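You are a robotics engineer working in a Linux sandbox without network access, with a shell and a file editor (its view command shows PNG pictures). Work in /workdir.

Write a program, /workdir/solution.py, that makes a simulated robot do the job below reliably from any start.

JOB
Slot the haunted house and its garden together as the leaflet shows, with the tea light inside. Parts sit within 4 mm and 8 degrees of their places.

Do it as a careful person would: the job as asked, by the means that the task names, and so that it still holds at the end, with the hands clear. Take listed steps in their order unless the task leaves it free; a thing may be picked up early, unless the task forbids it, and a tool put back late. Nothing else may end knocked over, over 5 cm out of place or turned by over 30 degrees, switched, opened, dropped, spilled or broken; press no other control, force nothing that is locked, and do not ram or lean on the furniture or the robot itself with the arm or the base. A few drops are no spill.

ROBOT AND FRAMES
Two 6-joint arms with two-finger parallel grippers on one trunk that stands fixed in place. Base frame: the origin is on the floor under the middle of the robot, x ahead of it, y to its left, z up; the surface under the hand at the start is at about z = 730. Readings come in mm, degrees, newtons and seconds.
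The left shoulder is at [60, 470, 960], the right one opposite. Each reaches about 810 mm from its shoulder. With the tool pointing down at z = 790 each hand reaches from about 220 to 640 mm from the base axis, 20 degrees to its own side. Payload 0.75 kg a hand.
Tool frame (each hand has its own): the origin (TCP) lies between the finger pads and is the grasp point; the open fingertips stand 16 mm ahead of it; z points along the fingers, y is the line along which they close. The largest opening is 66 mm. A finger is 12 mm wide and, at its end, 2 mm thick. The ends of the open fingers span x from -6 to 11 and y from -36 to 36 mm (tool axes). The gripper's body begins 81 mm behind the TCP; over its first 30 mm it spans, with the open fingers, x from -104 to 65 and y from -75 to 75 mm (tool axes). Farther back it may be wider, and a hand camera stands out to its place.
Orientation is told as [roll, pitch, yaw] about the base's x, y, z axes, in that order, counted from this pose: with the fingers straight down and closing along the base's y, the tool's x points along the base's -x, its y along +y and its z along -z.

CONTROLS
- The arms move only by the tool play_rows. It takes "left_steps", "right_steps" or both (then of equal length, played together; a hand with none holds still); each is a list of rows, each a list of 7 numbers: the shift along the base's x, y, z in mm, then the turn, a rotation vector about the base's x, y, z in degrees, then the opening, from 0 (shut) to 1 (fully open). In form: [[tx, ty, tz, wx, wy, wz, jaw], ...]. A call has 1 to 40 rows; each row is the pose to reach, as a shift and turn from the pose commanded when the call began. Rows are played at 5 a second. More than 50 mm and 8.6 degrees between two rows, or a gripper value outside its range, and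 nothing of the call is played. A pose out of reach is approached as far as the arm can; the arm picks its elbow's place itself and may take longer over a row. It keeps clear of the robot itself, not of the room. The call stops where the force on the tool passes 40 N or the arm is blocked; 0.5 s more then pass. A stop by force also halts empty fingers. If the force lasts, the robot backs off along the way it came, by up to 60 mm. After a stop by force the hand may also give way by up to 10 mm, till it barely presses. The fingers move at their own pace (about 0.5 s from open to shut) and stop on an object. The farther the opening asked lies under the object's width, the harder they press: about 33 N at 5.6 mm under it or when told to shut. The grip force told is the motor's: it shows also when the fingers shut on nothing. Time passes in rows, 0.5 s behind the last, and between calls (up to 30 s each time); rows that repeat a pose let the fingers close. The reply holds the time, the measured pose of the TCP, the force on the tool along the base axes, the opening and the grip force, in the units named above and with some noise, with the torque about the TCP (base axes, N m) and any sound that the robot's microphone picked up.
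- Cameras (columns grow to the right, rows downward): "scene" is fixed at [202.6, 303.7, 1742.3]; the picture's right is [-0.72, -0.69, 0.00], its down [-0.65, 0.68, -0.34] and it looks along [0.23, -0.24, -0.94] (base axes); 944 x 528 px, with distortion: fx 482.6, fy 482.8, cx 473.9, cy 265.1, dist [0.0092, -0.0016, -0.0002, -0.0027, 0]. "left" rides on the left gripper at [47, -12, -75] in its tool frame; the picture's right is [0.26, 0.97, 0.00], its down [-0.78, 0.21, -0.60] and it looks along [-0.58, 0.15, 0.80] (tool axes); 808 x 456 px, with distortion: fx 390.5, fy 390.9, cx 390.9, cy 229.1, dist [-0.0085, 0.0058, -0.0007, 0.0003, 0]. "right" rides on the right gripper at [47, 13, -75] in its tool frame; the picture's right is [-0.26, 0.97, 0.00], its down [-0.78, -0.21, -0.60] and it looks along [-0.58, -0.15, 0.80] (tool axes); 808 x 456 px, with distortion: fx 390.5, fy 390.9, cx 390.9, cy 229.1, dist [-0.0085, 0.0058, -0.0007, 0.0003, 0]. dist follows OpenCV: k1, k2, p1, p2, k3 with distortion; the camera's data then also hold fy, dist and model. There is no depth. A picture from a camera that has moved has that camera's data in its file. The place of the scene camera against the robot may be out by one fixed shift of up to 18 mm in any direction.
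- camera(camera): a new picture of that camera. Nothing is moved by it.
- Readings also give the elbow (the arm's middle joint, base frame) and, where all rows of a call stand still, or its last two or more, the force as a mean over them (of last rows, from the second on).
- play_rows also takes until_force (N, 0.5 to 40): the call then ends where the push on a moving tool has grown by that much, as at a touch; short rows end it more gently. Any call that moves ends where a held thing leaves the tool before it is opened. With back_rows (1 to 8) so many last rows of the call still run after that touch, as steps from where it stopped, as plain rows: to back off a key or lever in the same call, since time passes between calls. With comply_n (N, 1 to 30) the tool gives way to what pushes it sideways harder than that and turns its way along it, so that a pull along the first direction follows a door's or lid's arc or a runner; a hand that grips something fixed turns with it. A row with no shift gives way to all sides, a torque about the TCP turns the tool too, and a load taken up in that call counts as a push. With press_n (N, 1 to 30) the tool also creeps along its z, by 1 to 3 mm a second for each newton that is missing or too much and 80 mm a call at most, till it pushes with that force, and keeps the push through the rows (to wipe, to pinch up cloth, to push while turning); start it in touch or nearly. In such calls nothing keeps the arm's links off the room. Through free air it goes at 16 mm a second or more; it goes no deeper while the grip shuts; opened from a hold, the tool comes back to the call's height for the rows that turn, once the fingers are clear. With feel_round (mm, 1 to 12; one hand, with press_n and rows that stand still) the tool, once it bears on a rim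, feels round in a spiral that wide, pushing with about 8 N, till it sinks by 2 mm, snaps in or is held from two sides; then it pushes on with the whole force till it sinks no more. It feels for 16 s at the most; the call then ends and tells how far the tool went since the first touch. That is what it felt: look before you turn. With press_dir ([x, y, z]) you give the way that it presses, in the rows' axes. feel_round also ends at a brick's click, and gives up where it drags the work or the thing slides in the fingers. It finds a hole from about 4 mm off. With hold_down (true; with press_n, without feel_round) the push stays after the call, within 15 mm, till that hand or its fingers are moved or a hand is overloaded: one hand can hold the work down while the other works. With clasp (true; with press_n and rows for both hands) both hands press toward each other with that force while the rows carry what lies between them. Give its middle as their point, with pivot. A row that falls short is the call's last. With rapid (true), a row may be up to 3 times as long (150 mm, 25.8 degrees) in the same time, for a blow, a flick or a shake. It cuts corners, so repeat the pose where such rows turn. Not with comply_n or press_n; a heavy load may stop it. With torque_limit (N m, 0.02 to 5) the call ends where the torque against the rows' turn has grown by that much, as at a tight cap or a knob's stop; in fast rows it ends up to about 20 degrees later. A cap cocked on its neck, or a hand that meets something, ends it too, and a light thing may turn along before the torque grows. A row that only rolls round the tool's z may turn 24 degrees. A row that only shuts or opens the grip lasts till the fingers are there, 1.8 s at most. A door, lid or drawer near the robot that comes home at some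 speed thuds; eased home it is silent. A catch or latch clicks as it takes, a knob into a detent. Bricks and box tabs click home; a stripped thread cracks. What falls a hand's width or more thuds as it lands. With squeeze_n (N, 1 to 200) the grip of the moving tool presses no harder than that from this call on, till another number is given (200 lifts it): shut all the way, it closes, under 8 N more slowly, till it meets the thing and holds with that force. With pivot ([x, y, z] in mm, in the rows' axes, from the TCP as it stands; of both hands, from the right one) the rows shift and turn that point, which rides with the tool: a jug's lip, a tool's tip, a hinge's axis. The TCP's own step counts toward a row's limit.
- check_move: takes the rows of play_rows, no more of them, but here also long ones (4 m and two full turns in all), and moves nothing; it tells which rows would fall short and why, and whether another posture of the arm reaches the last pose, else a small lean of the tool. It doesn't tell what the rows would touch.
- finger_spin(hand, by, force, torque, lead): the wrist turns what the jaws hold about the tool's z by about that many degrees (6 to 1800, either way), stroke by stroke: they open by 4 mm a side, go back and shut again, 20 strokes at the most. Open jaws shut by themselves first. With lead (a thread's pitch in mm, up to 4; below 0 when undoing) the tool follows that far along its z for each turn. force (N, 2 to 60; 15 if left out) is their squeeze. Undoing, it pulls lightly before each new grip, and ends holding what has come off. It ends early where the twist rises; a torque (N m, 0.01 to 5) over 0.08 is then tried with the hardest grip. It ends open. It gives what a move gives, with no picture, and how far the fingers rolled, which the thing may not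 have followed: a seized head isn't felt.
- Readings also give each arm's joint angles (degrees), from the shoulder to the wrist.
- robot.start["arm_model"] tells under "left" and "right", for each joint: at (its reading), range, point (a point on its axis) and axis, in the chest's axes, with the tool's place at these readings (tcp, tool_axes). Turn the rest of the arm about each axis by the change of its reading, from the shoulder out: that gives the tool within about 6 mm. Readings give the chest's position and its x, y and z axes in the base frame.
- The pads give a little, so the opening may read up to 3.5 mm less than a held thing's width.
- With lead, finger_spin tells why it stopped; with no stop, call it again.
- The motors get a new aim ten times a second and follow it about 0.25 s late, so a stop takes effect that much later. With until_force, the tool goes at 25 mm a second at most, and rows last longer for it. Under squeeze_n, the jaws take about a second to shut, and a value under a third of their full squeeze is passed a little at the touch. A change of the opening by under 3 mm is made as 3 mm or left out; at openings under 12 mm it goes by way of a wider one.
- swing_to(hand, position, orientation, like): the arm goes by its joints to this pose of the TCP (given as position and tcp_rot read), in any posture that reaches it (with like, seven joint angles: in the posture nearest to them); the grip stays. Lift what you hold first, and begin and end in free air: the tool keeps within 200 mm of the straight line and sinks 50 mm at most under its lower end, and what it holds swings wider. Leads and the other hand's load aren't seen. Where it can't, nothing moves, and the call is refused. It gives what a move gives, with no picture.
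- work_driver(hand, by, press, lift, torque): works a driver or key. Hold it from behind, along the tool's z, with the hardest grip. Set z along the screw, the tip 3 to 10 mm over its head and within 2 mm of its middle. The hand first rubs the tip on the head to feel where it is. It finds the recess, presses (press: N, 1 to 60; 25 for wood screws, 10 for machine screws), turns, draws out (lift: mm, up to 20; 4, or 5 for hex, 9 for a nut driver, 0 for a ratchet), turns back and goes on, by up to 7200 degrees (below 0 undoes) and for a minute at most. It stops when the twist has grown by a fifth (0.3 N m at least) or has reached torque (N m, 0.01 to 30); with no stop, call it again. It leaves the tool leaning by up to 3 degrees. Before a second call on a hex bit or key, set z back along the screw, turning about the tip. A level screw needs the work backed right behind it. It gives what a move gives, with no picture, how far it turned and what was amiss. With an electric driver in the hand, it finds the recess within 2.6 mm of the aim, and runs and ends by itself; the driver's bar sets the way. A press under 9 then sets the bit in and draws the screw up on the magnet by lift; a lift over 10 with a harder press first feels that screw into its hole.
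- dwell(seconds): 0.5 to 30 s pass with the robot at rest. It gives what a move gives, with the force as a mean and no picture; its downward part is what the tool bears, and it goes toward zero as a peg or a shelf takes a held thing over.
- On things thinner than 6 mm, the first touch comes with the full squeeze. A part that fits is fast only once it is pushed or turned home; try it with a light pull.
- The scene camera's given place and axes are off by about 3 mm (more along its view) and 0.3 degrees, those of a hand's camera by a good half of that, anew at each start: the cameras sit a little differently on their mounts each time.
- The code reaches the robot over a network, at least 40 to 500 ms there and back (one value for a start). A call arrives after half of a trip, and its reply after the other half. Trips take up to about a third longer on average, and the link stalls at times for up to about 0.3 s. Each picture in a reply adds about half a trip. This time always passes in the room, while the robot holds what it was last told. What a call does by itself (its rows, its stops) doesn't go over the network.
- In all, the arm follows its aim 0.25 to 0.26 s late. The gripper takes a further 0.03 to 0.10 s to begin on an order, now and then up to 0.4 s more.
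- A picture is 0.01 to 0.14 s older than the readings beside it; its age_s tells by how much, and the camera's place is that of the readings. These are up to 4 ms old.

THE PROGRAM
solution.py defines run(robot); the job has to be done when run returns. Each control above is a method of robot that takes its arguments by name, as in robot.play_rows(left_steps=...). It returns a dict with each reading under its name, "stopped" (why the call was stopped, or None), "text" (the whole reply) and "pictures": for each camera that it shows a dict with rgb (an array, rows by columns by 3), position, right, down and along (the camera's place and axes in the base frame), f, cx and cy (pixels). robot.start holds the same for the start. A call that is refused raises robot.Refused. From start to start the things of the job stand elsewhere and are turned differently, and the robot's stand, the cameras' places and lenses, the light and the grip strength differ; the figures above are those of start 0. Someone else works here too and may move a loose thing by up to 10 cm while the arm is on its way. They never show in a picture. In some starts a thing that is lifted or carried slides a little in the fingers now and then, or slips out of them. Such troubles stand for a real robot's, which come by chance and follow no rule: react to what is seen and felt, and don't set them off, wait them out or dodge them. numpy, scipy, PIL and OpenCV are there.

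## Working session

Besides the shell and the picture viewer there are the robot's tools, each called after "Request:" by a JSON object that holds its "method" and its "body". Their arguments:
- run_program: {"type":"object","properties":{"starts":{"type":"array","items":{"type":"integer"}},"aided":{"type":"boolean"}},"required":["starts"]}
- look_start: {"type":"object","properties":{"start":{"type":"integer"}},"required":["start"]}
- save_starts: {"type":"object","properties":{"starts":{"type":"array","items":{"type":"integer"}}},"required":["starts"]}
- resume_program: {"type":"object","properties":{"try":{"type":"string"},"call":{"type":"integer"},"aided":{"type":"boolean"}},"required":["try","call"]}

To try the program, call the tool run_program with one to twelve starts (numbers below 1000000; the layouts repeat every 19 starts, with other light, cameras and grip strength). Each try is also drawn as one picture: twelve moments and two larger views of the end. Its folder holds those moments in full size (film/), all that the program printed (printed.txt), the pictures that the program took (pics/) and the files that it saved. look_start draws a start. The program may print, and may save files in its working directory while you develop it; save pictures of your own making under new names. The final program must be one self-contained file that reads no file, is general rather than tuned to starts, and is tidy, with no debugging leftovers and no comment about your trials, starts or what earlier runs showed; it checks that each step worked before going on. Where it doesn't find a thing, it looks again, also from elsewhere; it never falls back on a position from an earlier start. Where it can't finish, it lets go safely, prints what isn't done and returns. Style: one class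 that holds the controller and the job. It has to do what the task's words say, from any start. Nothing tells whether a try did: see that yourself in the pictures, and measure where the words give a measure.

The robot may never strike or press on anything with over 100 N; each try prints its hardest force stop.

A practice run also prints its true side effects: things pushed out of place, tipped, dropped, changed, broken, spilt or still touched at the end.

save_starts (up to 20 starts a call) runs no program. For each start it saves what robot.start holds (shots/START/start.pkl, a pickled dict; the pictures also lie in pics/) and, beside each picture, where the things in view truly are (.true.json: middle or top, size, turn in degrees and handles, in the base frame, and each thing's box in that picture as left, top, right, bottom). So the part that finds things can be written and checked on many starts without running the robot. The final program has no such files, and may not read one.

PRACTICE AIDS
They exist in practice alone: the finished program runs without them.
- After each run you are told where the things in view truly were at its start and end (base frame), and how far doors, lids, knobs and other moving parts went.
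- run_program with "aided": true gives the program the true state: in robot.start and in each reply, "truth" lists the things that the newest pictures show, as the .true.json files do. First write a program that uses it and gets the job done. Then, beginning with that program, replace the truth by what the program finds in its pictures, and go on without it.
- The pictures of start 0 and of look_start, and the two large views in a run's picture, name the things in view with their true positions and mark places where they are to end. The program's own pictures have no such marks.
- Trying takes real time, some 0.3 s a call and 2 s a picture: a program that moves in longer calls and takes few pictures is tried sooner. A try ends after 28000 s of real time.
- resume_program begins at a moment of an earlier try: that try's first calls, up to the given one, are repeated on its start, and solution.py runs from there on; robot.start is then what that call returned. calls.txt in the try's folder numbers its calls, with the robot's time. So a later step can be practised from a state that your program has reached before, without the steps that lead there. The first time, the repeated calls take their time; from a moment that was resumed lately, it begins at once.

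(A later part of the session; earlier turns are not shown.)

```bash
cd /workdir; cat src/h_job.py
```

```text
    # ---- keeping track of things

    def find_slide(self, views, thing):
        """The set roof, and a thing on it, may have slid along the ridge: sees how far."""
        base, roof = self.base, self.named("roof")
        if self.is_set(roof) and rides_on(thing, roof):
            rest, seat, rated = base.local, roof.local, []
            for slide in (0, -5, 5, -10, 10, -15, 15):
                base.local, roof.local = rest, seat @ shift(slide * Y)
                result = self.measure(views, [roof])
                rated.append((agreement(result)[0] - abs(slide) if result else 0, base.local, roof.local))
            _, base.local, roof.local = max(rated, key=lambda rating: rating[0])

    def inspect(self, thing):
        """Whether a thing is about where it is thought to be; looks from another side if need be."""
        arm = self.idle_arm(world(thing)[:3, 3])
        anchors = [thing.parent] if self.is_set(thing) else []
        for _ in range(2):
            self.aim_at(arm, thing, anchors)
            views = [self.look(arm)]
            self.find_slide(views, thing)
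            if self.measure(views, [thing], search=24):
                return True
        return False

    def is_set(self, thing):
        return thing.parent is not None and root_of(thing) is self.base

    def seek(self, thing, reach):
        """Looks for a thing that stands by itself: round where it was, then farther out."""
        was, kind, rests = thing.local, thing.kind, thing.kind.rests
        centre = np.r_[carry(was, thing.shape.middle)[:2], self.mat]
        for view in itertools.chain(self.views_round(centre), self.survey_views(centre, reach)):
            searches = [(rests + kind.falls, self.mat - 3)]
            if thing.name not in BOARDS:
                boards = [self.base] + self.racks()
                self.measure([view], [], boards)
                nearest = min(boards, key=lambda board: length(board.local[:3, 3] - centre))
                searches += [(rests + kind.falls, nearest.local[2, 3])]
            if is_card(thing):
                searches += [([(shift(-thing.home[:3, 3]) @ thing.home, kind.key)], thing.home[2, 3])]
            for search in searches:
                if self.spot(thing, view, *search):
                    attach(thing, self.board_under(thing) if is_card(thing) else None)
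                    if self.inspect(thing):
                        return True
                thing.parent, thing.local = None, was
        return False

    def keep_track(self, thing):
        """Makes sure where a thing is. It may have been moved with its board, or by itself."""
        if self.inspect(thing):
            return
        board = root_of(thing)
        if board is not thing and (self.inspect(board) or self.seek(board, 160)):
            if self.inspect(thing):
                return
        loosen(thing)
        if not self.seek(thing, np.inf):
            raise RuntimeError(f"the {thing.name} is nowhere to be seen")

    def anchor_of(self, part, task):
        """What a part has to be placed against: its guide till it has entered, or its support."""
        return self.named(task.guide if task.guide and not self.has_entered(part, task) else task.on)

    def watch(self, arm, task):
        """Places a held part against its support, with both cameras."""
        part, anchor = arm.held, self.anchor_of(arm.held, task)
        for search, strict in ((16, True), (30, True), (16, False)):
            views = [self.look(arm), self.look(arm.other)]
            self.find_slide(views, anchor)
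            if self.measure(views, [part, anchor], [self.named(task.guide or task.on)], search,
                            strict=strict):
                return
            self.aim_at(arm.other, part, [anchor])
        raise RuntimeError(f"the {part.name} isn't seen over the {anchor.name}")

    def find_in_hand(self, arm, then=None):
        """Sees with the other camera how a part lies in the fingers; it may have swivelled."""
        part, pose = arm.held, arm.held.local
        for swivels in ([0], sorted(range(-90, 91, 15), key=abs)):
            self.aim_at(arm.other, part, then=then)
            view = self.look(arm.other)
            for part.local in turn(Y, np.array(swivels)) @ pose:
                if self.measure([view], [part], (), 30, [(part, LOOSE_PLAY), self.freedom(part)]):
                    return
            part.local = pose
        raise RuntimeError(f"the {part.name} isn't seen in the {arm.side} hand")

    def like_turn(self, part, goal):
        """Of a goal's turns in which a part looks alike, the one nearest to the part's."""
        goals = goal @ part.kind.turns
        return goals[length(step_of(inverse(goals) @ world(part))[:, 3:]).argmin()]

    def offset_from(self, part, goal):
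        return step_of(inverse(self.like_turn(part, goal)) @ world(part))

    def has_entered(self, part, task):
        offset = self.offset_from(part, self.goal_of(task))
        room = 5 + offset[2] / 30 * bool(task.guide) + 5 * (task.name == "roof")
        return (offset[2] < task.depth - min(3.5, 0.4 * task.depth) and length(offset[:2]) < room
                and length(offset[3:]) < 15)

    def slide_of(self, task):
        """How far the roof stands from its place along the ridge, where that matters to a task."""
        place = next(other.place for other in LEAFLET if other.name == "roof")
        return task.slides * (inverse(world(self.base)) @ world(self.named("roof")) - place)[1, 3]

    def sits_in_place(self, part, task):
        """Whether a part is well within its bounds, both on its support and over the base. A card
        counts by its foot, as it is free to lean in its slot."""
        point = 0 * Z if is_card(part) else part.shape.middle
        for goal in (self.goal_of(task), self.ideal_of(task)):
            offset = self.offset_from(part, goal)
            miss = max(length(carry(moved(offset), point) - point), length(offset[:3]))
            spin = offset[3:5] if part.name == "tea light" else offset[3:]
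            if miss > 3.5 or offset[2] > 2 or length(spin) > 6:
                return False
        return abs(self.slide_of(task)) < 3

    # ---- taking hold, and letting go

    def way_out(self, arm, hand, obstacles):
        """A pose near a given one that has more room, and a free straight way from it."""
        ways, lengths = unit([Z, Z - hand[:3, 2] * 1.01, -hand[:3, 2]]), np.arange(6, 80, 6)
        poses = (shift(ways[:, None] * lengths[:, None]) @ hand).reshape(-1, 4, 4)
        gaps = gaps_between(gripper(round(arm.width)), poses, obstacles, 14)
        gaps = np.where(joint_room(joints_for(arm.side, poses)) > -4, gaps, -99).reshape(3, -1)
        worth = gaps + 5 * np.sqrt(np.clip(np.minimum.accumulate(gaps, axis=1) + 1, 0, 9)) - lengths / 20
        worth += 3 * np.minimum(1, np.minimum.accumulate(gaps, axis=1))
        return poses[worth.argmax()]

    def grip(self, arm, part, style, hold):
        """Closes the fingers on a part, with the hand at a pose in the part's frame."""
        giver = self.holder_of(part)
        self.set_opening(arm, style.opening)
        obstacles = self.obstacles(None) + (self.bodies(giver) if giver else [])
        above = inverse(world(part)) @ shift(7 * style.pinch * Z) @ world(part) @ hold
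        stand_off = inverse(world(part)) @ self.way_out(arm, world(part) @ above, obstacles)
        self.travel(arm, joints_for(arm.side, world(part) @ stand_off))
        free = [(part, GIVEN_PLAY)] if giver else None
        if not self.measure([self.look(arm)], [], [part], 24, free) and not giver:
            raise RuntimeError(f"the {part.name} isn't where it was")
        poses = between(world(part) @ stand_off, world(part) @ above,
                        (0, 0, 0.1, 0.25, 0.4, 0.55, 0.7, 0.8, 0.9, 0.96, 1))
        if style.pinch:
            self.trace(arm, np.vstack([poses, straddling(world(part) @ hold, style)]), True)
            self.glide(arm, shift(-0.7 * Z) @ world(arm.hand), touching=True)
        else:
            self.trace(arm, poses)
        arm.opening, arm.style = 0, style
        self.send(arm, [arm.command], squeeze_n=style.squeeze)
        if not self.holds_on(arm) or arm.width > style.opening - 1.5:
            self.let_go(arm, style.opening)
            raise RuntimeError(f"the {arm.side} hand missed the {part.name}")

    def holds_on(self, arm):
        return arm.width > max(0.8, arm.style.width - 7)

    def carry_off(self, arm, part, grasp):
        self.tries.clear()
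        arm.held, arm.grip.local = part, PADS
        part.parent, part.local = arm.grip, inverse(grasp @ PADS)

    def let_go(self, arm, opening):
        """Eases off, opens the fingers and draws them clear."""
        self.glide(arm, world(arm.hand), touching=True)
        arm.held = None
        self.set_opening(arm, opening)
        obstacles = self.obstacles(None) + self.bodies(arm.other)
        self.glide(arm, self.way_out(arm, world(arm.hand), obstacles), 3)

    def stays_put(self, arm, board):
        """Whether a board is seen to lie level, rather than to hang on the part taken from it."""
        rest = board.local
        seen = self.measure([self.look(arm)], [], [board]) or self.inspect(board)
        change = step_of(inverse(rest) @ board.local)
        if change[2] > 7 or length(change[3:5]) > 2.5:
            board.local, seen = rest, False
        return seen

    def lift(self, arm, board):
        """Lifts a gripped part; a card is rocked as it rises, lest its board come along."""
        part, hand = arm.held, world(arm.hand)
        rises = np.r_[0, 0, 0, 0, np.linspace(0.3, 13, 22), 17, 22, 27, LIFT]
        beat, size = np.arange(len(rises)) * np.pi / 3, (rises < 11) * is_card(part)
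        rocking = turn(Z, 1.2 * size * np.sin(beat)) @ turn(X, size * np.sin(0.6 * beat))
        poses = shift(rises[:, None] * Z) @ world(part) @ rocking @ inverse(self.in_hand(arm))
        self.trace(arm, poses, True)
        if board and not self.stays_put(arm, board):
            self.glide(arm, hand, 2, True)
            attach(part, board)
            self.let_go(arm, arm.style.opening)
            raise RuntimeError(f"the {board.name} came along with the {part.name}")

    def drag(self, board, goal):
        """Slides the base by its rim, or a rack by one of its cards."""
        self.keep_track(board)
        handles = [board] if board is self.base else [t for t in self.things if t.parent is board]
        motion, options = goal @ inverse(board.local), []
        for handle in handles:
            for start in self.starts(handle)[:2]:
                holds = start.twists @ start.style.grasps
                hands = world(handle) @ holds
                costs = (start.costs + awkwardness(start.arm.side, motion @ hands, LIFT)
                         + (hands[:, 2, 3] - self.mat) / 20
                         + length(hands[:, :2, 3] - board.local[:2, 3]) / 50)
                options.append((costs.min(), start.arm, handle, holds[costs.argmin()]))
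        cost, arm, handle, hold = min(options, key=lambda option: option[0])
        if not np.isfinite(cost):
            raise RuntimeError(f"no hand can slide the {board.name}")
        self.grip(arm, handle, handle.kind.styles[0], hold)
        aim = world(arm.hand)
        for _ in range(2):
            start, rest = world(arm.hand), goal[:3, 3] - board.local[:3, 3]
            swing = (heading(goal[:2, 0]) - heading(board.local[:2, 0]) + 180) % 360 - 180
            if length(rest[:2]) < 5 and abs(swing) < 3:
                break
            aim = shift(rest * (1, 1, 0)) @ about(board.local[:3, 3], turn(Z, swing)) @ aim
            self.glide(arm, aim, 2.5, True)
            gone = world(arm.hand) @ inverse(start)
            gone = shift((world(arm.hand) - start)[:3, 3] * (1, 1, 0)) @ about(start[:3, 3], turn(Z, heading(gone[:2, 0])))
            board.local = gone @ board.local
            if not self.measure([self.look(arm)], [], [board], 24):
                break
        self.let_go(arm, arm.style.opening)
        for thing in [board] + self.loose_parts():
            if gaps_between(board.shape, board.local[None], [thing])[0] < 3:
                self.keep_track(thing)

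    def hand_over(self, giver, posture, take):
        taker, part = giver.other, giver.held
        self.travel(giver, posture)
        self.find_in_hand(giver, joints_for(taker.side, world(part) @ take @ BACKED_OFF))
        self.grip(taker, part, part.kind.styles[0], take)
        self.carry_off(taker, part, take)
        self.let_go(giver, giver.style.opening)

    # ---- setting a part

    def carry_through(self, arm, goal, poses):
        """Takes a held part through poses over a goal; tells where from there its foot ends."""
        self.trace(arm, goal @ poses @ inverse(self.in_hand(arm)), True)
        foot = arm.held.shape.cloud[:, 2].min() * Z
        return carry(inverse(goal) @ world(arm.held), foot) - foot

    def nest(self, arm, rim, attempt):
        """Works the held block's foot into its hole, by the handiest corner or by the next one.
        Gives the aim at which it has sunk, or None."""
        part, obstacles = arm.held, self.obstacles(arm.held) + self.bodies(arm.other)

        def cost(corner):
            poses = rim @ nesting(part.kind.toe, corner)[(6, 19), :]
            hands = poses @ inverse(self.in_hand(arm))
            gap = min(gaps_between(gripper(round(arm.width)), hands, obstacles, 10).min(),
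                      7 + gaps_between(part.shape, poses[:1], obstacles, 10)[0])
            return strain(joints_for(arm.side, hands)).sum() + 12 / max(0.1, gap)

        rated = sorted((cost(corner), corner) for corner in itertools.product((-1, 1), repeat=2))
        handy = [corner for price, corner in rated if price <= rated[0][0] + 6]
        poses = nesting(part.kind.toe, handy[attempt % len(handy)], 1 + min(attempt, 4) / 8)
        lead = between(inverse(rim) @ world(part), poses[0], (0, 0.5))
        return 0 * Z if self.carry_through(arm, rim, np.vstack([lead, poses]))[2] < -1.5 else None

    def peck(self, arm, rim, attempt):
        """Lowers the held card's tabs on their slots, and sways it along them if it doesn't sink.
        Each landing corrects the aim for the next. Gives the aim at which it has sunk, or None."""
        aim, beat = 0 * Z, np.arange(1, 17)
        descent = shift(np.outer(np.arange(9, -5, -1), Z))
        sway = shift(np.outer(2.5 * np.sin(beat * np.pi / 4), X) - np.outer(4 + beat / 5, Z))
        for count in range(1, 6):
            lead = between(inverse(rim) @ world(arm.held), shift(aim + 10 * Z), np.arange(1, 7) / 6)
            landing = self.carry_through(arm, rim, np.vstack([lead, shift(aim) @ descent]))
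            if landing[2] < -2.2 or self.carry_through(arm, rim, shift(aim) @ sway)[2] < -2.2:
                return aim
            wanted = self.random.normal(0, min(1.2, (count + attempt) / 4), 3)
            aim = np.clip(aim + 0.8 * (wanted - landing) * (1, 1, 0), -5, 5)
        return None

    def route(self, part, task, rises):
        """The poses of a part at some heights on its way in, in the frame of its goal."""
        goal = mouth = self.like_turn(part, self.goal_of(task))
        if task.guide:
            mouth = self.like_turn(part, world(self.named(task.guide)) @ turn(Z, 90))
        hug = world(self.base)[:3, :3] @ task.hug @ goal[:3, :3]
        return (between(np.eye(4), inverse(goal) @ mouth, np.clip(rises / 40, 0, 1))
                @ shift(np.outer(rises, Z) + np.outer(np.clip((50 - rises) / 20, 0, 1), hug)))

    def wiggle(self, arm, goal, task, radius):
        """Eases a stuck part off, and presses it on again while it circles."""
        rise, ease = (inverse(goal) @ world(arm.held))[2, 3], min(3, task.depth / 4)
        stages = [(0, 0), (-ease, 0), (-ease, radius / 2), (4, radius), (4, radius), (4, 0)]
        sinks, sways = staged(stages, (0, 3, 6, 16, 31, 36)).T
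        circling = turn(Z, 30 * np.arange(len(sways)))[:, :3, 0] * sways[:, None]
        self.carry_through(arm, goal, shift(circling) @ self.route(arm.held, task, rise - sinks))

    def work_down(self, arm, goal, task):
        """Lowers the held part in short stretches for as long as it sinks."""
        rise = aim = (inverse(goal) @ world(arm.held))[2, 3]
        while -2 < aim > rise - 7:
            aim = max(rise - 11, -3)
            rises = np.linspace(rise - 1, aim, 11)
            rise = self.carry_through(arm, goal, self.route(arm.held, task, rises))[2]

    def true_up(self, arm, task):
        """Slides the roof along its ridge, by itself or by the part in its chimney."""
        aim, ridge = shift(0.5 * Z) @ world(arm.hand), world(self.base)[:3, 1]
        end = world(arm.held)[:3, 3] @ ridge - self.slide_of(task)
        for _ in range(5):
            miss = world(arm.held)[:3, 3] @ ridge - end
            if abs(miss) < 0.5:
                return
            aim = shift(-miss * ridge) @ aim
            self.glide(arm, aim, 1, True)

    def press_on(self, arm, task, twist, attempt):
        """Takes a held part as far into its place as it will go."""
        part, goal, aim = arm.held, self.like_turn(arm.held, self.goal_of(task)), 0 * Z
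        if self.has_entered(part, task):
            if attempt:
                self.wiggle(arm, goal, task, min(1.5 + attempt, 4.5) * (0.6 if task.slides else 1))
        elif part.kind.toe:
            rim = self.goal_of(task) @ twist @ shift(task.depth * Z)
            aim = (self.peck if is_card(part) else self.nest)(arm, rim, attempt)
        else:
            rises = np.r_[np.arange(self.offset_from(part, goal)[2] - task.depth, 0, 6), 8, 8, 6, 4]
            self.carry_through(arm, goal, self.route(part, task, task.depth + rises))
        if aim is not None:
            self.work_down(arm, goal @ shift(aim), task)

    def seat(self, arm, task):
        """Brings a held part over its place and works it home, while the other hand watches."""
        part, home = arm.held, False
        twist = self.holds(part, self.goal_of(task), self.as_held(arm), task)[arm.side].twists[0]
        if not self.has_entered(part, task):
            hover = shift((task.depth + HOVER) * Z) @ self.goal_of(task) @ twist
            self.travel(arm, joints_for(arm.side, hover @ inverse(self.in_hand(arm))))
        self.aim_at(arm.other, part, [self.anchor_of(part, task)])
        self.watch(arm, task)
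        for attempt in range(7):
            before = self.offset_from(part, self.goal_of(task))[2]
            if home:
                self.true_up(arm, task)
            else:
                self.press_on(arm, task, twist, attempt)
            self.glide(arm, world(arm.hand), touching=True)
            self.watch(arm, task)
            rise = self.offset_from(part, self.goal_of(task))[2]
            home = self.has_entered(part, task) and rise < (2.2 if abs(rise - before) < 0.8 else 1.2)
            if home and abs(self.slide_of(task)) < (1.6 if attempt < 3 else 2.5):
                return
            if length(step_of(arm.grip.local)[3:]) > 20 and not self.has_entered(part, task):
                break
        raise RuntimeError(f"the {part.name} doesn't go home")

    def stand_down(self, arm, task):
        """Stands a held solid on a level top, to wait there."""
        part, spot = arm.held, self.goal_of(task)
        spot = spot @ self.holds(part, spot, self.as_held(arm), task)[arm.side].twists[0]
        self.travel(arm, joints_for(arm.side, shift(HOVER * Z) @ spot @ inverse(self.in_hand(arm))))
        self.find_in_hand(arm)
        self.carry_through(arm, spot, shift(np.outer(np.linspace(HOVER, -5, 12), Z)))
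        self.release(arm, None)

    def release(self, arm, support):
        part = arm.held
        attach(part, support)
        part.play = SLOTTED_PLAY if support else LOOSE_PLAY
        openings = (arm.style.opening, (arm.style.opening + arm.style.snug) // 2)
        roomy = [opening for opening in openings
                 if crowding(world(arm.hand)[None], LIFT, opening, self.obstacles(part))[0] < 1.5]
        self.let_go(arm, max(roomy + [arm.style.snug]))
        if not self.measure([self.look(arm.other)], [part]):
            self.keep_track(part)

    def make_room(self, part, task, cost):
        """Slides a rack if that makes a part in it or behind it much easier to fetch."""
        rack = min(self.racks(), key=lambda rack: length((world(part) - rack.local)[:3, 3]))
        if (min(start.costs.min() for start in self.starts(part)) > 5 + 5 * lies_flat(part)
                and any(thing.parent is rack and not lies_flat(thing) for thing in self.things)):
            pose = self.best_rack_pose(rack, part, task, cost)
            if pose is not None:
                self.drag(rack, pose)
                return True
        return False

    def advance(self, part, task):
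        """Does the next thing that brings a part nearer to its place."""
        plan, holder = self.plan(part, task), self.holder_of(part)
        if not holder and self.make_room(part, task, plan.cost):
            return
        if not np.isfinite(plan.cost):
            raise RuntimeError(f"no grasp takes the {part.name} to its place")
        arm, style = plan.start.arm, plan.start.style
        if not holder:
            board, grasp = part.parent, style.grasps[plan.index]
            self.grip(arm, part, style, plan.start.twists[plan.index] @ grasp)
            self.carry_off(arm, part, grasp)
            if not (plan.way == "straight" and self.has_entered(part, task)):
                self.lift(arm, None if style.pinch else board)
        self.tries[plan.way] += 1
        if plan.way == "handover":
            self.hand_over(arm, plan.posture, plan.take)
        elif plan.task.depth:
            self.seat(arm, plan.task)
            self.release(arm, self.named(plan.task.on))
        else:
            self.stand_down(arm, plan.task)

    def recover(self, task):
        """After a mishap: draws the hands clear, and sees what they still hold."""
        for arm in self.arms:
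            part = arm.held
            if part and not self.holds_on(arm):
                loosen(part)
                low = carry(part.local, part.shape.cloud)[:, 2].min()
                arm.held, part.local = None, shift((self.mat + 2 - low) * Z) @ part.local
            if not arm.held:
                self.let_go(arm, max(arm.opening, min(FULL_OPENING, round(arm.width) + 16)))
        for arm in filter(lambda arm: arm.held, self.arms):
            low = carry(world(arm.held), arm.held.shape.cloud)[:, 2].min()
            rise = np.clip(self.goal_of(task)[2, 3] + task.depth + LIFT - low, 1, task.depth + LIFT)
            self.glide(arm, shift(rise * Z) @ world(arm.hand), 3, True)
            self.take_command(arm)
            self.find_in_hand(arm)
            self.keep_track(self.named(task.on))

    def persist(self, action, task):
        """Repeats an action till it tells that it is done, and recovers from mishaps on the way."""
        shaken = False
        for _ in range(12):
            try:
                if shaken:
                    self.recover(task)
                shaken = False
                if action():
                    return
            except Exception as mishap:
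                print(f"At the {task.name}: {mishap}.")
                shaken = True
        raise RuntimeError(f"the {task.name} doesn't get to its place")

    def set_part(self, task):
        taken = [part for number, part in self.set_parts.items() if number != task.number]
        part = max((thing for thing in self.things
                    if thing.name == task.name and not any(thing is other for other in taken)),
                   key=lambda thing: abs(world(thing)[1, 3]))

        def is_home():
            return not self.holder_of(part) and self.sits_in_place(part, task)

        def go_on():
            if not self.holder_of(part):
                self.keep_track(part)
            if not is_home():
                self.advance(part, task)
            return is_home()

        self.persist(go_on, task)
        attach(part, self.named(task.on))
        self.set_parts[task.number] = part

    def place_base(self):
        pose = self.best_base_pose()
        if pose is not None:
            self.drag(self.base, pose)
        return True

    def check_work(self):
        """Looks the set parts over from both sides, and strikes off those that have shifted. The
        walls can't have while the roof is on them."""
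        views, shifted = [], []
        for arm in self.arms:
            self.aim_at(arm, self.base)
            views.append(self.look(arm))
            self.park(arm)
        self.find_slide(views, self.named("roof"))
        for task in (task for task in LEAFLET[:0:-1] if task.number in self.set_parts):
            part = self.set_parts[task.number]
            seen = (self.measure(views, [part], search=0) and self.sits_in_place(part, task)
                    or self.inspect(part))
            roofed = seen and task.name == "roof" and self.has_entered(part, task)
            if not (seen and self.sits_in_place(part, task) or roofed and "bat" in shifted):
                shifted.append(task.name)
                del self.set_parts[task.number]
            if roofed:
                break
        return True

    def get_ready(self):
        if not self.things:
            for arm in self.arms:
                self.take_command(arm)
            self.find_base()
        if self.mat is None:
            self.calibrate()
        self.survey()
        return True

    def assemble(self):
        """Goes through the leaflet's open steps and checks the work, in up to three rounds."""
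        for _ in range(3):
            try:
                for task in LEAFLET:
                    if task.number not in self.set_parts:
                        if len(self.set_parts) == 1:
                            self.persist(self.place_base, task)
                        self.set_part(task)
            except RuntimeError as mishap:
                print(f"Looking the work over: {mishap}.")
                for arm in filter(lambda arm: arm.held, self.arms):
                    self.put_down(arm)
            self.persist(self.check_work, LEAFLET[-1])
            if len(self.set_parts) == len(LEAFLET):
                return

    def put_down(self, arm):
        """Lays a held part on the mat, where there is room."""
        part, hand = arm.held, world(arm.hand)
        low = min(carry(world(part), part.shape.cloud)[:, 2].min(), hand[2, 3] - FINGERTIP)
        steps = grid(range(280, 520, 20), range(-400, 401, 20), [self.mat + LIFT])
        steps -= (*hand[:2, 3], low)
        joints = joints_for(arm.side, shift(steps[np.argsort(length(steps))]) @ hand)
        joints = joints[joint_room(joints) > 0]
        self.travel(arm, *joints[self.clearance(arm, joints, self.obstacles(part)) > LIFT - 8][:5])
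        self.glide(arm, shift((1 - LIFT) * Z) @ world(arm.hand), 3, True)
        loosen(part)
        self.let_go(arm, arm.style.opening)

    def run(self):
        try:
            self.persist(self.get_ready, LEAFLET[0])
            self.assemble()
        except RuntimeError as mishap:
            print(f"Stopping: {mishap}.")
        for arm in self.arms:
            try:
                if arm.held:
                    self.put_down(arm)
                self.park(arm)
            except Exception as mishap:
                print(f"The {arm.side} hand isn't clear: {mishap}.")
        undone = [task.name for task in LEAFLET if task.number not in self.set_parts]
        print("Not done: " + ", ".join(undone) + "." if undone else "All parts are in their places.")


def run(robot):
    HouseBuilder(robot).run()
```

```bash
cd /workdir; sed -n 1,300p src/f_job.py
```

```text
# ------------------------------------------------------------------- the job

TABLE_HEIGHT, MAT = 730.0, 9.0
BACKED_OFF, PADS = shift(-36 * Z), shift((2.5, 0, 8))
NUDGE, DETOUR = 42.0, 6.0
# How far a frame may be out before a fit: along its three axes, then about them.
BOARD_PLAY = np.array([4, 4, 3, 0.7, 0.7, 2])
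LOOSE_PLAY = np.array([6, 6, 6, 1.5, 1.5, 6])
FALLEN_PLAY = np.array([6, 6, 6, 8, 8, 8])
SLOTTED_PLAY = np.array([1.5, 1.5, 1, 2, 0.7, 1])
GRIP_PLAY = np.array([4, 1, 4, 0.7, 5, 0.7])
GIVEN_PLAY = np.array([2, 2, 2, 0.5, 0.5, 0.5])
OWN_VIEW_PLAY = np.array([0.5, 0.5, 0.5, 0.15, 0.15, 0.15])
OTHER_VIEW_PLAY = np.array([3, 3, 3, 0.7, 0.7, 0.7])
# Joint offsets, joint flex per N m, and the camera's seat on its mount.
CALIBRATION_PLAY = np.array([0.7, 1.2, 1.2, 1.5, 1.5, 3, 0.01, 0.15, 0.3, 0.7, 0.7, 0.01,
                             1.2, 1.2, 1.2, 0.15, 0.15, 0.15])


def loosen(thing):
    """Lets a thing stand by itself, where it is."""
    attach(thing, None)
    thing.play = BOARD_PLAY if thing.name in BOARDS else FALLEN_PLAY if is_card(thing) else LOOSE_PLAY


class HouseBuilder:
    """The controller of both arms, and the job. A step that goes wrong raises RuntimeError."""

    def __init__(self, robot):
        self.robot, self.random, self.kinds = robot, np.random.default_rng(0), kinds()
        self.arms = [self.make_arm(side) for side in MIRROR]
        self.arms[0].other, self.arms[1].other = self.arms[::-1]
        self.note(robot.start)
        self.things, self.set_parts, self.tries = [], {}, collections.Counter()
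        self.base, self.floor, self.mat = self.new_thing("base"), floor_at(TABLE_HEIGHT + 150), None

    def make_arm(self, side):
        picture, hand = self.robot.start["pictures"][side], frame(side + " hand")
        mount = inverse(read_pose(self.robot.start, side)) @ picture_pose(picture)
        blank = make_view(picture, mount, 1, [])
        return Record(hand=hand, side=side, grip=frame("grip", hand, PADS), held=None,
                      style=None, command=read_pose(self.robot.start, side),
                      opening=FULL_OPENING, read_mount=mount, mount=mount, gain=np.ones(3),
                      lens=blank.lens, size=blank.size, calibration=np.zeros(18),
                      lag=np.zeros((2, 6)))

    # ---- moving

    def locate(self, arm, read):
        arm.read = joints_for(arm.side, read)
        arm.joints = arm.read + joint_errors(arm.side, arm.calibration, arm.read)
        arm.hand.local = tool_pose(arm.side, arm.joints)

    def note(self, reply):
        for arm in self.arms:
            self.locate(arm, read_pose(reply, arm.side))
            arm.width, arm.angles = reply[arm.side + "_grip_width"], reply[arm.side + "_joint angles"]

    def lag_of(self, arm, joints, ways):
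        return joint_lag(arm.side, joints, ways) + arm.lag[0] + ways * arm.lag[1]

    def take_command(self, arm):
        """Commands the pose that the arm rests in, so that rows have a known origin."""
        pose = tool_pose(arm.side, arm.read - self.lag_of(arm, arm.read, 0))
        angles = Rotation.from_matrix((pose @ TOOL_DOWN)[:3, :3]).as_euler("xyz", degrees=True)
        with contextlib.suppress(self.robot.Refused):
            self.note(self.robot.swing_to(hand=arm.side, position=pose[:3, 3].tolist(),
                                          orientation=angles.tolist(), like=list(arm.angles)))
            arm.command = pose

    def send(self, arm, poses, **options):
        """Plays commanded poses as rows, in as many calls as they need."""
        queue = []
        for start, end in zip([arm.command, *poses], poses):
            size = step_of(inverse(start) @ end)
            count = 1 + int(max(length(size[:3]) / 45, length(size[3:]) / 7))
            queue += list(between(start, end, np.arange(1, count + 1) / count))
        while queue:
            batch = np.array(queue[:40])
            spins = step_of(batch @ inverse(arm.command))[:, 3:]
            count = np.argmax(np.r_[length(spins) > 120, True])
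            rows = np.c_[batch[:, :3, 3] - arm.command[:3, 3], spins,
                         np.full(len(batch), arm.opening / FULL_OPENING)][:count]
            reply = self.robot.play_rows(**{arm.side + "_steps": rows.round(4).tolist()}, **options)
            self.note(reply)
            arm.command, queue = batch[count - 1], queue[count:]
            short = [key for key in reply if "out of reach" in key]
            if reply["stopped"] or short:
                arm.command = read_pose(reply, arm.side)
                for each in self.arms:
                    self.take_command(each)
                raise RuntimeError(f"the {arm.side} arm stopped: {reply['stopped'] or reply[short[0]]}")

    def follow(self, arm, path, touching=False):
        """Moves along true joint angles, one set a row, leading each joint by its lag."""
        if np.isnan(path).any():
            raise RuntimeError(f"the {arm.side} arm doesn't reach that far")
        path, ways = np.vstack([arm.joints, path]), [np.zeros(6)]
        for change in np.diff(path, axis=0):
            ways.append(np.clip(ways[-1] + change / 0.04, -1, 1))
        ways[0] = 0.8 * ways[min(2, len(ways) - 1)]
        read = path - joint_errors(arm.side, arm.calibration, path)
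        read = path - joint_errors(arm.side, arm.calibration, read)
        self.send(arm, tool_pose(arm.side, read - self.lag_of(arm, read, np.array(ways))))
        if not touching:
            miss = np.clip(arm.joints - path[-1], -0.5, 0.5) * (np.abs(ways[-1]) > 0.99)
            arm.lag += 0.2 * np.array([miss, miss * ways[-1]])
            if length((world(arm.hand) - tool_pose(arm.side, path[-1]))[:3, 3]) > 4:
                self.take_command(arm)

    def trace(self, arm, poses, touching=False):
        self.follow(arm, joints_for(arm.side, np.asarray(poses)), touching)

    def glide(self, arm, pose, pitch=4.0, touching=False):
        """Moves the hand straight to a pose, so many mm a row."""
        size = step_of(inverse(world(arm.hand)) @ pose)
        count = 1 + int(max(length(size[:3]), 2 * length(size[3:])) / pitch)
        shares = np.r_[np.arange(0.5, count), count] / count
        self.trace(arm, between(world(arm.hand), pose, shares), touching)

    def set_opening(self, arm, opening):
        if opening != arm.opening:
            arm.opening = opening
            self.send(arm, [arm.command])

    # ---- finding a way

    def bodies(self, arm, joints=None):
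        joints = arm.joints if joints is None else joints
        return [frame("gripper", None, tool_pose(arm.side, joints), shape=gripper(round(arm.width))),
                frame("forearm", None, joint_frames(arm.side, joints)[2], shape=FOREARM_BULK)]

    def obstacles(self, but):
        """All but one thing, and but what rides on it while it is carried."""
        load = but if but and self.holder_of(but) else None
        return [self.floor, STAND] + [thing for thing in self.things
                                      if thing is not but and not rides_on(thing, load)]

    def in_hand(self, arm):
        return inverse(world(arm.hand)) @ world(arm.held)

    def clearance(self, arm, joints, obstacles, enough=ROOMY):
        hands = tool_pose(arm.side, joints)
        movers = [(gripper(round(arm.width)), hands),
                  (FOREARM_BULK, joint_frames(arm.side, joints)[2])]
        if arm.held:
            movers.append((arm.held.shape, hands @ self.in_hand(arm)))
        return np.min([gaps_between(model, poses, obstacles, enough) for model, poses in movers], axis=0)

    def rows_through(self, arm, corners):
        """Joint angles along straight lines between postures, eased at both ends."""
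        fine = np.vstack([np.linspace(a, b, 25) for a, b in zip(corners, corners[1:])])
        hands = tool_pose(arm.side, fine)
        sizes = step_of(inverse(hands[:-1]) @ hands[1:])
        efforts = np.max([length(sizes[:, :3]) / 32, length(sizes[:, 3:]) / 6.5,
                          np.abs(np.diff(fine, axis=0)).max(1) / 8], axis=0)
        done = np.r_[0, np.cumsum(efforts + 1e-6)]
        paces = np.r_[0.2, 0.5, np.ones(int(done[-1])), 0.6, 0.3, 0.1]
        marks = np.cumsum(paces) / paces.sum() * done[-1]
        return np.stack([np.interp(marks, done, angles) for angles in fine.T], axis=1)

    def slowed(self, arm, path, gaps):
        """The same path, with shorter rows where it passes close to things."""
        steps = length(np.diff(tool_pose(arm.side, path)[:, :3, 3], axis=0))
        counts = np.ceil(steps / (6 + 1.2 * np.clip(np.minimum(gaps[:-1], gaps[1:]), 0, None)))
        return np.vstack([path[0], *(np.linspace(a, b, int(count) + 1)[1:]
                                     for a, b, count in zip(path, path[1:], counts))])

    def find_path(self, arm, goal):
        """A free way to a posture: straight, or over poses above its two ends. None if none."""
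        obstacles = self.obstacles(arm.held) + self.bodies(arm.other)
        ends = np.array([arm.joints, goal])
        hands, gaps = tool_pose(arm.side, ends), self.clearance(arm, ends, obstacles, 25)
        inward = unit((shoulder(arm.side) - hands[:, :3, 3]) * (1, 1, 0))
        best, best_slack, spread = None, -np.inf, self.random.uniform
        for attempt in range(60 if gaps[1] > 0 else 0):
            rises = spread(0, 220, (2, 1)) if attempt > 4 else 40 * attempt
            offsets = rises * (Z + inward * spread(0, 0.2 + attempt / 25, (2, 1)))
            offsets += self.random.normal(0, attempt, (2, 3)) - hands[:, :3, 2] * (attempt % 3) * 30
            vias = joints_for(arm.side, shift(offsets) @ hands)
            path = self.rows_through(arm, [arm.joints, *vias[joint_room(vias) > -4], goal])
            away = length(tool_pose(arm.side, path)[:, None, :3, 3] - hands[:, :3, 3])
            found = self.clearance(arm, path, obstacles, 25)
            slack = (found - np.minimum(25, (gaps + 0.3 * away).min(1))).min()
            least = np.minimum(6, (gaps - 1.5 + 0.1 * away).min(1))
            if slack > best_slack and (found > least).all():
                best, best_slack = self.slowed(arm, path, found), slack
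            if best_slack > -2 - attempt / 4:
                break
        return best

    def travel(self, arm, *goals):
        """Goes to the first of some postures that it has a free way to. An idle other arm steps
        aside where it must."""
        idle = not arm.other.held
        for goal in filter(lambda joints: joint_room(joints) > -4, goals):
            crowded = idle and self.clearance(arm, goal[None], self.bodies(arm.other))[0] < 45
            path = None if crowded else self.find_path(arm, goal)
            if path is None and idle:
                self.park(arm.other)
                path, idle = self.find_path(arm, goal), False
            if path is not None:
                return self.follow(arm, path)
        raise RuntimeError(f"the {arm.side} arm finds no free way")

    def park(self, arm):
        pose = shift((330, -340 * MIRROR[arm.side], 1040)) @ TOOL_DOWN
        path = self.find_path(arm, joints_for(arm.side, pose))
        if path is not None:
            self.follow(arm, path)

    # ---- looking

    def look(self, arm):
        picture = self.robot.camera(camera=arm.side)["pictures"][arm.side]
        self.locate(arm, picture_pose(picture) @ inverse(arm.read_mount))
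        view = make_view(picture, world(arm.hand) @ arm.mount, arm.gain,
                         self.bodies(arm) + self.bodies(arm.other))
        view.side = arm.side
        return view

    def viewpoints(self, arm, focus, near, far, count=30):
        """Free postures with the camera on a point, the handiest first; farther off if need be."""
        tries, spread, found = 4000, self.random.uniform, []
        outward = heading(focus - shoulder(arm.side))
        hands = (turn(Z, outward + spread(-80, 80, tries)) @ turn(Y, -spread(-20, 88, tries))
                 @ TOOL_DOWN @ turn(Z, spread(-180, 180, tries)))
        sights = (hands @ arm.mount)[:, :3, :3] @ unit((0, -0.15, 1))
        eyes = focus - sights * spread(near, far, (tries, 1))
        hands[:, :3, 3] = eyes - hands[:, :3, :3] @ arm.mount[:3, 3]
        joints = joints_for(arm.side, hands)
        costs = strain(joints) + np.abs(joints - arm.joints).max(1) / 60 + spread(0, 2, tries)
        for some in np.array_split(joints[np.argsort(costs)[:np.isfinite(costs).sum()]], 12):
            some = some[self.clearance(arm, some, self.obstacles(arm.held), 26) > 25]
            if arm.other.held:
                some = some[self.clearance(arm, some, self.bodies(arm.other), 41) > 40]
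            found += list(some)
            if len(found) >= count:
                break
        if not found and far > 500:
            raise RuntimeError(f"the {arm.side} camera gets no view")
        return np.array(found[:count]) if found else self.viewpoints(arm, focus, near, far + 100, count)

    def idle_arm(self, point):
        """The empty hand that is nearest to a point."""
        arm = self.arms[int(point[1] < 0)]
        return arm.other if arm.held else arm

    def holder_of(self, thing):
        return next((arm for arm in self.arms if arm.held is thing), None)

    def freedom(self, thing):
        return (thing.parent, GRIP_PLAY) if self.holder_of(thing) else (thing, thing.play)

    def aim_at(self, arm, thing, anchors=(), then=None):
        """Takes the camera to where it will place a thing best, by itself or against anchors."""
        def doubt(joints):
            view = self.foresee(arm, joints)
            free = [(thing, (3, 3, 3, 1, 3, 1))] + [(view, OTHER_VIEW_PLAY)] * bool(anchors)
            detour = sum(np.abs(joints - end).max() for end in (arm.joints, then) if end is not None)
            return foreseen_doubt(view, [thing, *anchors], self.things, free) + detour / 1200

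        self.set_opening(arm, FULL_OPENING)
        focus = carry(world(thing), thing.shape.middle * (0.4 if anchors else 1))
        near = 110 + thing.shape.radius
        choices = self.viewpoints(arm, focus, near, near + (150 if arm.other.held else 100), 40)
        self.travel(arm, *sorted(choices, key=doubt)[:4])

    def measure(self, views, needed, around=(), search=16, free=None, strict=False):
        """Fits things, with all on the same boards, to views; the first view sets the frame.
        Unless the pictures agree with the fit (if strict: each one on the base), all stays as it
        was."""
        roots = [root_of(thing) for thing in (*needed, *around)]
        targets = sorted((thing for thing in self.things if any(rides_on(thing, root) for root in roots)),
                         key=lambda thing: id(root_of(thing)))
        free = (free or [self.freedom(thing) for thing in targets]) + [
            (view, OWN_VIEW_PLAY if view.side == views[0].side else OTHER_VIEW_PLAY) for view in views[1:]]
        before = [node.local for node, _ in free]
        result = fit(views, targets, self.things, free, search)
        good = all(count >= 20 and share > 0.45
                   for count, share in (agreement(result, thing) for thing in (*needed, None)))
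        for hits in (hits_of(result, self.base, view) for view in views if strict):
            good = good and (len(hits) < 40 or hits.mean() > 0.55)
        for (node, _), local in zip(free, before):
            if not good or not any(rides_on(thing, node) for thing in (*needed, *around)):
                node.local = local
        return result if good else None

    def recognise(self, thing, views, tiles, attitudes, key=None):
        """Puts a thing at its likeliest place in the views, and tells how well it fits there."""
        others, best = [other for other in self.things if not rides_on(other, thing)], (0, thing.local)
        found = sorted((sighting for view in views
                        for sighting in sightings(view, thing, others, tiles, attitudes, key)[:3]),
                       key=lambda sighting: -sighting[0])
        twins = [carry(world(other), other.shape.middle) for other in others
                 if other.name == thing.name]
        for _, thing.local in found[:3]:
            result = fit(views, [thing], others + [thing], [(thing, thing.play)], 0, (7, 5, 3, 2))
            if all(length(carry(thing.local, thing.shape.middle) - twin) > 15 for twin in twins):
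                best = max(best, (rating_of(result, thing), thing.local), key=lambda rated: rated[0])
```

```bash
cd /workdir; cp -r src src_032; grep -n "def roof" -A22 src/c_shapes.py; grep -n "def gripper" -B3 -A32 src/c_shapes.py; cat src/b_arm.py | sed -n 60,101p; cat dev/off.py; cat /tmp/a.py; ls runs/032_start96/snap runs/032_start101/snap runs/032_start105/snap
```

```text
235:def roof():
236-    """x across the ridge, z up from the eaves."""
237-    section = [(51.9, 0), (54.1, 2.3), (0, 64.3), (0, 59.5)]
238-    panel = [(carry(turn(X, 90), corners), colour)
239-             for corners, colour in prism(section, -47.8, 47.8, BOARD, SLATE)]
240-    del panel[4]
241-    other = [(carry(turn(Z, 180), corners), colour) for corners, colour in panel]
242-    chimney = prism(rectangle(0, 0, 10, 10), 53, 84.4, BRICK, BRICK)
243-    return shape(panel + other + chimney, [(level(rectangle(0, 0, 6, 1.8), 84.4), SLOT, BRICK)],
244-                 [corners_of(piece) for piece in (panel, other, chimney)])
245-
246-
247-def tower():
248-    faces = prism(rectangle(0, 0, 18, 18), 0, 114, WHITE, ASH)
249-    faces[1] = faces[1][0], ANY
250-    windows = [(carry(turn(Z, yaw) @ turn(X, 90), level(pane, 18)), YELLOW, ANY)
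251-               for pane in (rectangle(0, 47.2, 4, 6.9), rectangle(0, 87.7, 4.9, 9))
252-               for yaw in range(0, 360, 90)]
253-    socket = level(rectangle(0, 0, 15, 15), 114), ANY, WHITE
254-    return shape(faces, windows + [socket], [corners_of(faces)])
255-
256-
257-def cap():
285-
286-
287-@functools.cache
288:def gripper(opening):
289-    sections = [(16, -4, 9, 2), (0, -8, 12, 8), (-22, -18, 19, 17), (-36, -25, 25, 22),
290-                (-50, -30, 28, 24), (-78, -25, 22, 26)]
291-    finger = np.array([(x, opening / 2 + y, z) for z, low, high, thick in sections
292-                       for x in (low, high) for y in (0, thick)])
293-    fingers = [piece * (1, sign, 1) for piece in (finger[:8], finger[4:]) for sign in (1, -1)]
294-    rail, camera = box((-25, -76, -102), (21, 76, -78)), box((35, -24, -96), (65, 24, -70))
295-    bracket = [box((-126, -23, -150), (-80, 23, -100)), box((-80, -16, -150), (-30, 16, -115))]
296-    wrist = [box((-32, -26, -150), (32, 26, -100)), box((-32, -36, -232), (32, 36, -150))]
297-    return bulk([*fingers, rail, camera, *bracket, *wrist], (3, 3, 4, 4, 5, 8, 10, 12, 12, 16))
298-
299-
300-FOREARM_BULK = bulk([box((-38, -42, -40), (38, 42, FOREARM))], (25,))
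301-
302-

def strain(joints):
    """A cost for postures near the limits; infinite well beyond them."""
    room = joint_room(joints)
    cost = (np.maximum(0, 24 - room) / 14) ** 2 + (np.maximum(0, 5 - room) / 3) ** 2
    return np.where(room > -4, cost, np.inf)


def gravity_loads(side, joints):
    """The torque of the arm's own weight on each joint, in N m."""
    frames = joint_frames(side, joints)
    loads = np.zeros(np.shape(joints))
    for carrier, mass, place in MASSES:
        centre = frames[carrier][..., :3, :] @ (*place, 1)
        for j, axis in enumerate(joint_axes(side)[:carrier + 1]):
            lever, hinge = centre - frames[j][..., :3, 3], frames[j][..., :3, :3] @ axis
            moment = lever[..., 0] * hinge[..., 1] - lever[..., 1] * hinge[..., 0]
            loads[..., j] += 0.00981 * mass * moment
    return loads


def joint_errors(side, calibration, joints):
    """How far the links stand from the motors' readings: offsets, and flex under load."""
    return calibration[:6] + calibration[6:12] * gravity_loads(side, joints)


def joint_lag(side, joints, ways):
    """How far the soft joints rest from their command after moving the given ways (-1 to 1)."""
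    loads = gravity_loads(side, joints)
    return SAG * loads - ways * (STICTION + LOAD_STICTION * np.abs(loads))


def read_pose(reply, side):
    pose = shift(reply[side + "_position"])
    pose[:3, :3] = Rotation.from_euler("xyz", reply[side + "_tcp_rot"], degrees=True).as_matrix()
    return pose @ TOOL_DOWN


def picture_pose(picture):
    return from_axes(picture["right"], picture["down"], picture["along"], picture["position"])


import sys,pickle,glob,os; sys.path.insert(0,'/workdir/dev')
import hook,job as J,numpy as np,cv2
from job import *
from dbg import draw;from mont import mont
hook.LOG=sys.stdout
class NoRobot: start=None;Refused=Exception
def load(run,tag): return hook.restore(NoRobot,sorted(glob.glob(f'/workdir/runs/{run}/snap/{tag}_c*.pkl'))[0])
def view(run,n):
    d,T=pickle.load(open(f'/workdir/runs/{run}/view%03d.pkl'%n,'rb'));v=Record(**d);v.rgb=v.rgb.astype(np.float32);v.tones=tone(v.rgb);v.T=T;return v
import sys; sys.path.insert(0,'/workdir/dev')
from off import *
np.set_printoptions(linewidth=200,suppress=True)
hook.log=lambda *a:None
def why(b,part,pose,style,task):
    gives=give_of(part,pose,bool(task));twists=(part.kind.turns[:,None]@gives).reshape(-1,4,4)
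    rise,opening=(task.depth+HOVER,style.snug) if task else (LIFT,style.opening)
    hands=(pose@twists[:,None]@style.grasps).reshape(-1,4,4)
    for side in MIRROR:
        aw=awkwardness(side,hands,rise);ok=np.isfinite(aw)
        print(side,'reach',ok.sum(),'of',len(ok),'min',aw.min().round(1))
        if ok.any():
            idx=np.flatnonzero(ok)[np.argsort(aw[ok])]
            G={}
            for n,o in enumerate(b.obstacles(part)):
                g=np.min([gaps_between(gripper(opening),shift(h*Z)@hands[idx],[o],12) for h in (0,rise/2,rise)],axis=0)
                if g.min()<6: G[o.name+str(n)]=g
            tot=np.min(list(G.values()) or [np.full(len(idx),12)],axis=0)
            for k in list(range(0,len(idx),max(1,len(idx)//5)))+list(np.argsort(-tot)[:3]):
                print('  aw %.1f'%aw[idx[k]],'dir',hands[idx[k],:3,2].round(2),'y',hands[idx[k],:3,1].round(1),{n:round(g[k],1) for n,g in G.items() if g[k]<6})
if __name__=='__main__':
  for run,tag,name,num in (('032_start101','r05','roof',5),('032_start106','r05','roof',5),('032_start105','r04','side wall',4)):
    b=load(run,tag);part=[t for t in b.things if t.name==name and (name=='roof' or not b.is_set(t))][0];task=LEAFLET[num]
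    print('=====',run,step_of(world(part)).round(1),'base',step_of(world(b.base)).round(1))
    print('pick');why(b,part,world(part),part.kind.styles[0],None)
    print('set');why(b,part,b.goal_of(task),part.kind.styles[0],task)
runs/032_start101/snap:
cal_c44.pkl
chk_c625.pkl
end_c658.pkl
np1_c179.pkl
np2_c179.pkl
np3_c236.pkl
np4_c602.pkl
np5_c602.pkl
np6_c602.pkl
r03_c179.pkl
r05_c639.pkl
r05_c646.pkl
r05_c652.pkl
r05_c658.pkl
r16_c602.pkl
t00_c62.pkl
t01_c108.pkl
t02_c132.pkl
t03_c157.pkl
t04_c213.pkl
t05_c257.pkl
t05_c637.pkl
t06_c304.pkl
t07_c330.pkl
t08_c355.pkl
t09_c380.pkl
t10_c406.pkl
t11_c444.pkl
t12_c470.pkl
t13_c495.pkl
t14_c520.pkl
t15_c544.pkl
t16_c576.pkl

runs/032_start105/snap:
cal_c48.pkl
end_c231.pkl
r04_c213.pkl
r04_c219.pkl
r04_c225.pkl
r04_c231.pkl
t00_c69.pkl
t01_c111.pkl
t02_c153.pkl
t03_c179.pkl
t04_c210.pkl

runs/032_start96/snap:
cal_c40.pkl
chk_c651.pkl
end_c682.pkl
r05_c664.pkl
r05_c670.pkl
r05_c676.pkl
r05_c682.pkl
r14_c565.pkl
t00_c57.pkl
t01_c85.pkl
t02_c112.pkl
t03_c138.pkl
t04_c168.pkl
t05_c197.pkl
t05_c662.pkl
t06_c221.pkl
t07_c269.pkl
t08_c306.pkl
t09_c349.pkl
t10_c373.pkl
t11_c407.pkl
t12_c438.pkl
t13_c462.pkl
t14_c498.pkl
t15_c600.pkl
t16_c626.pkl
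```

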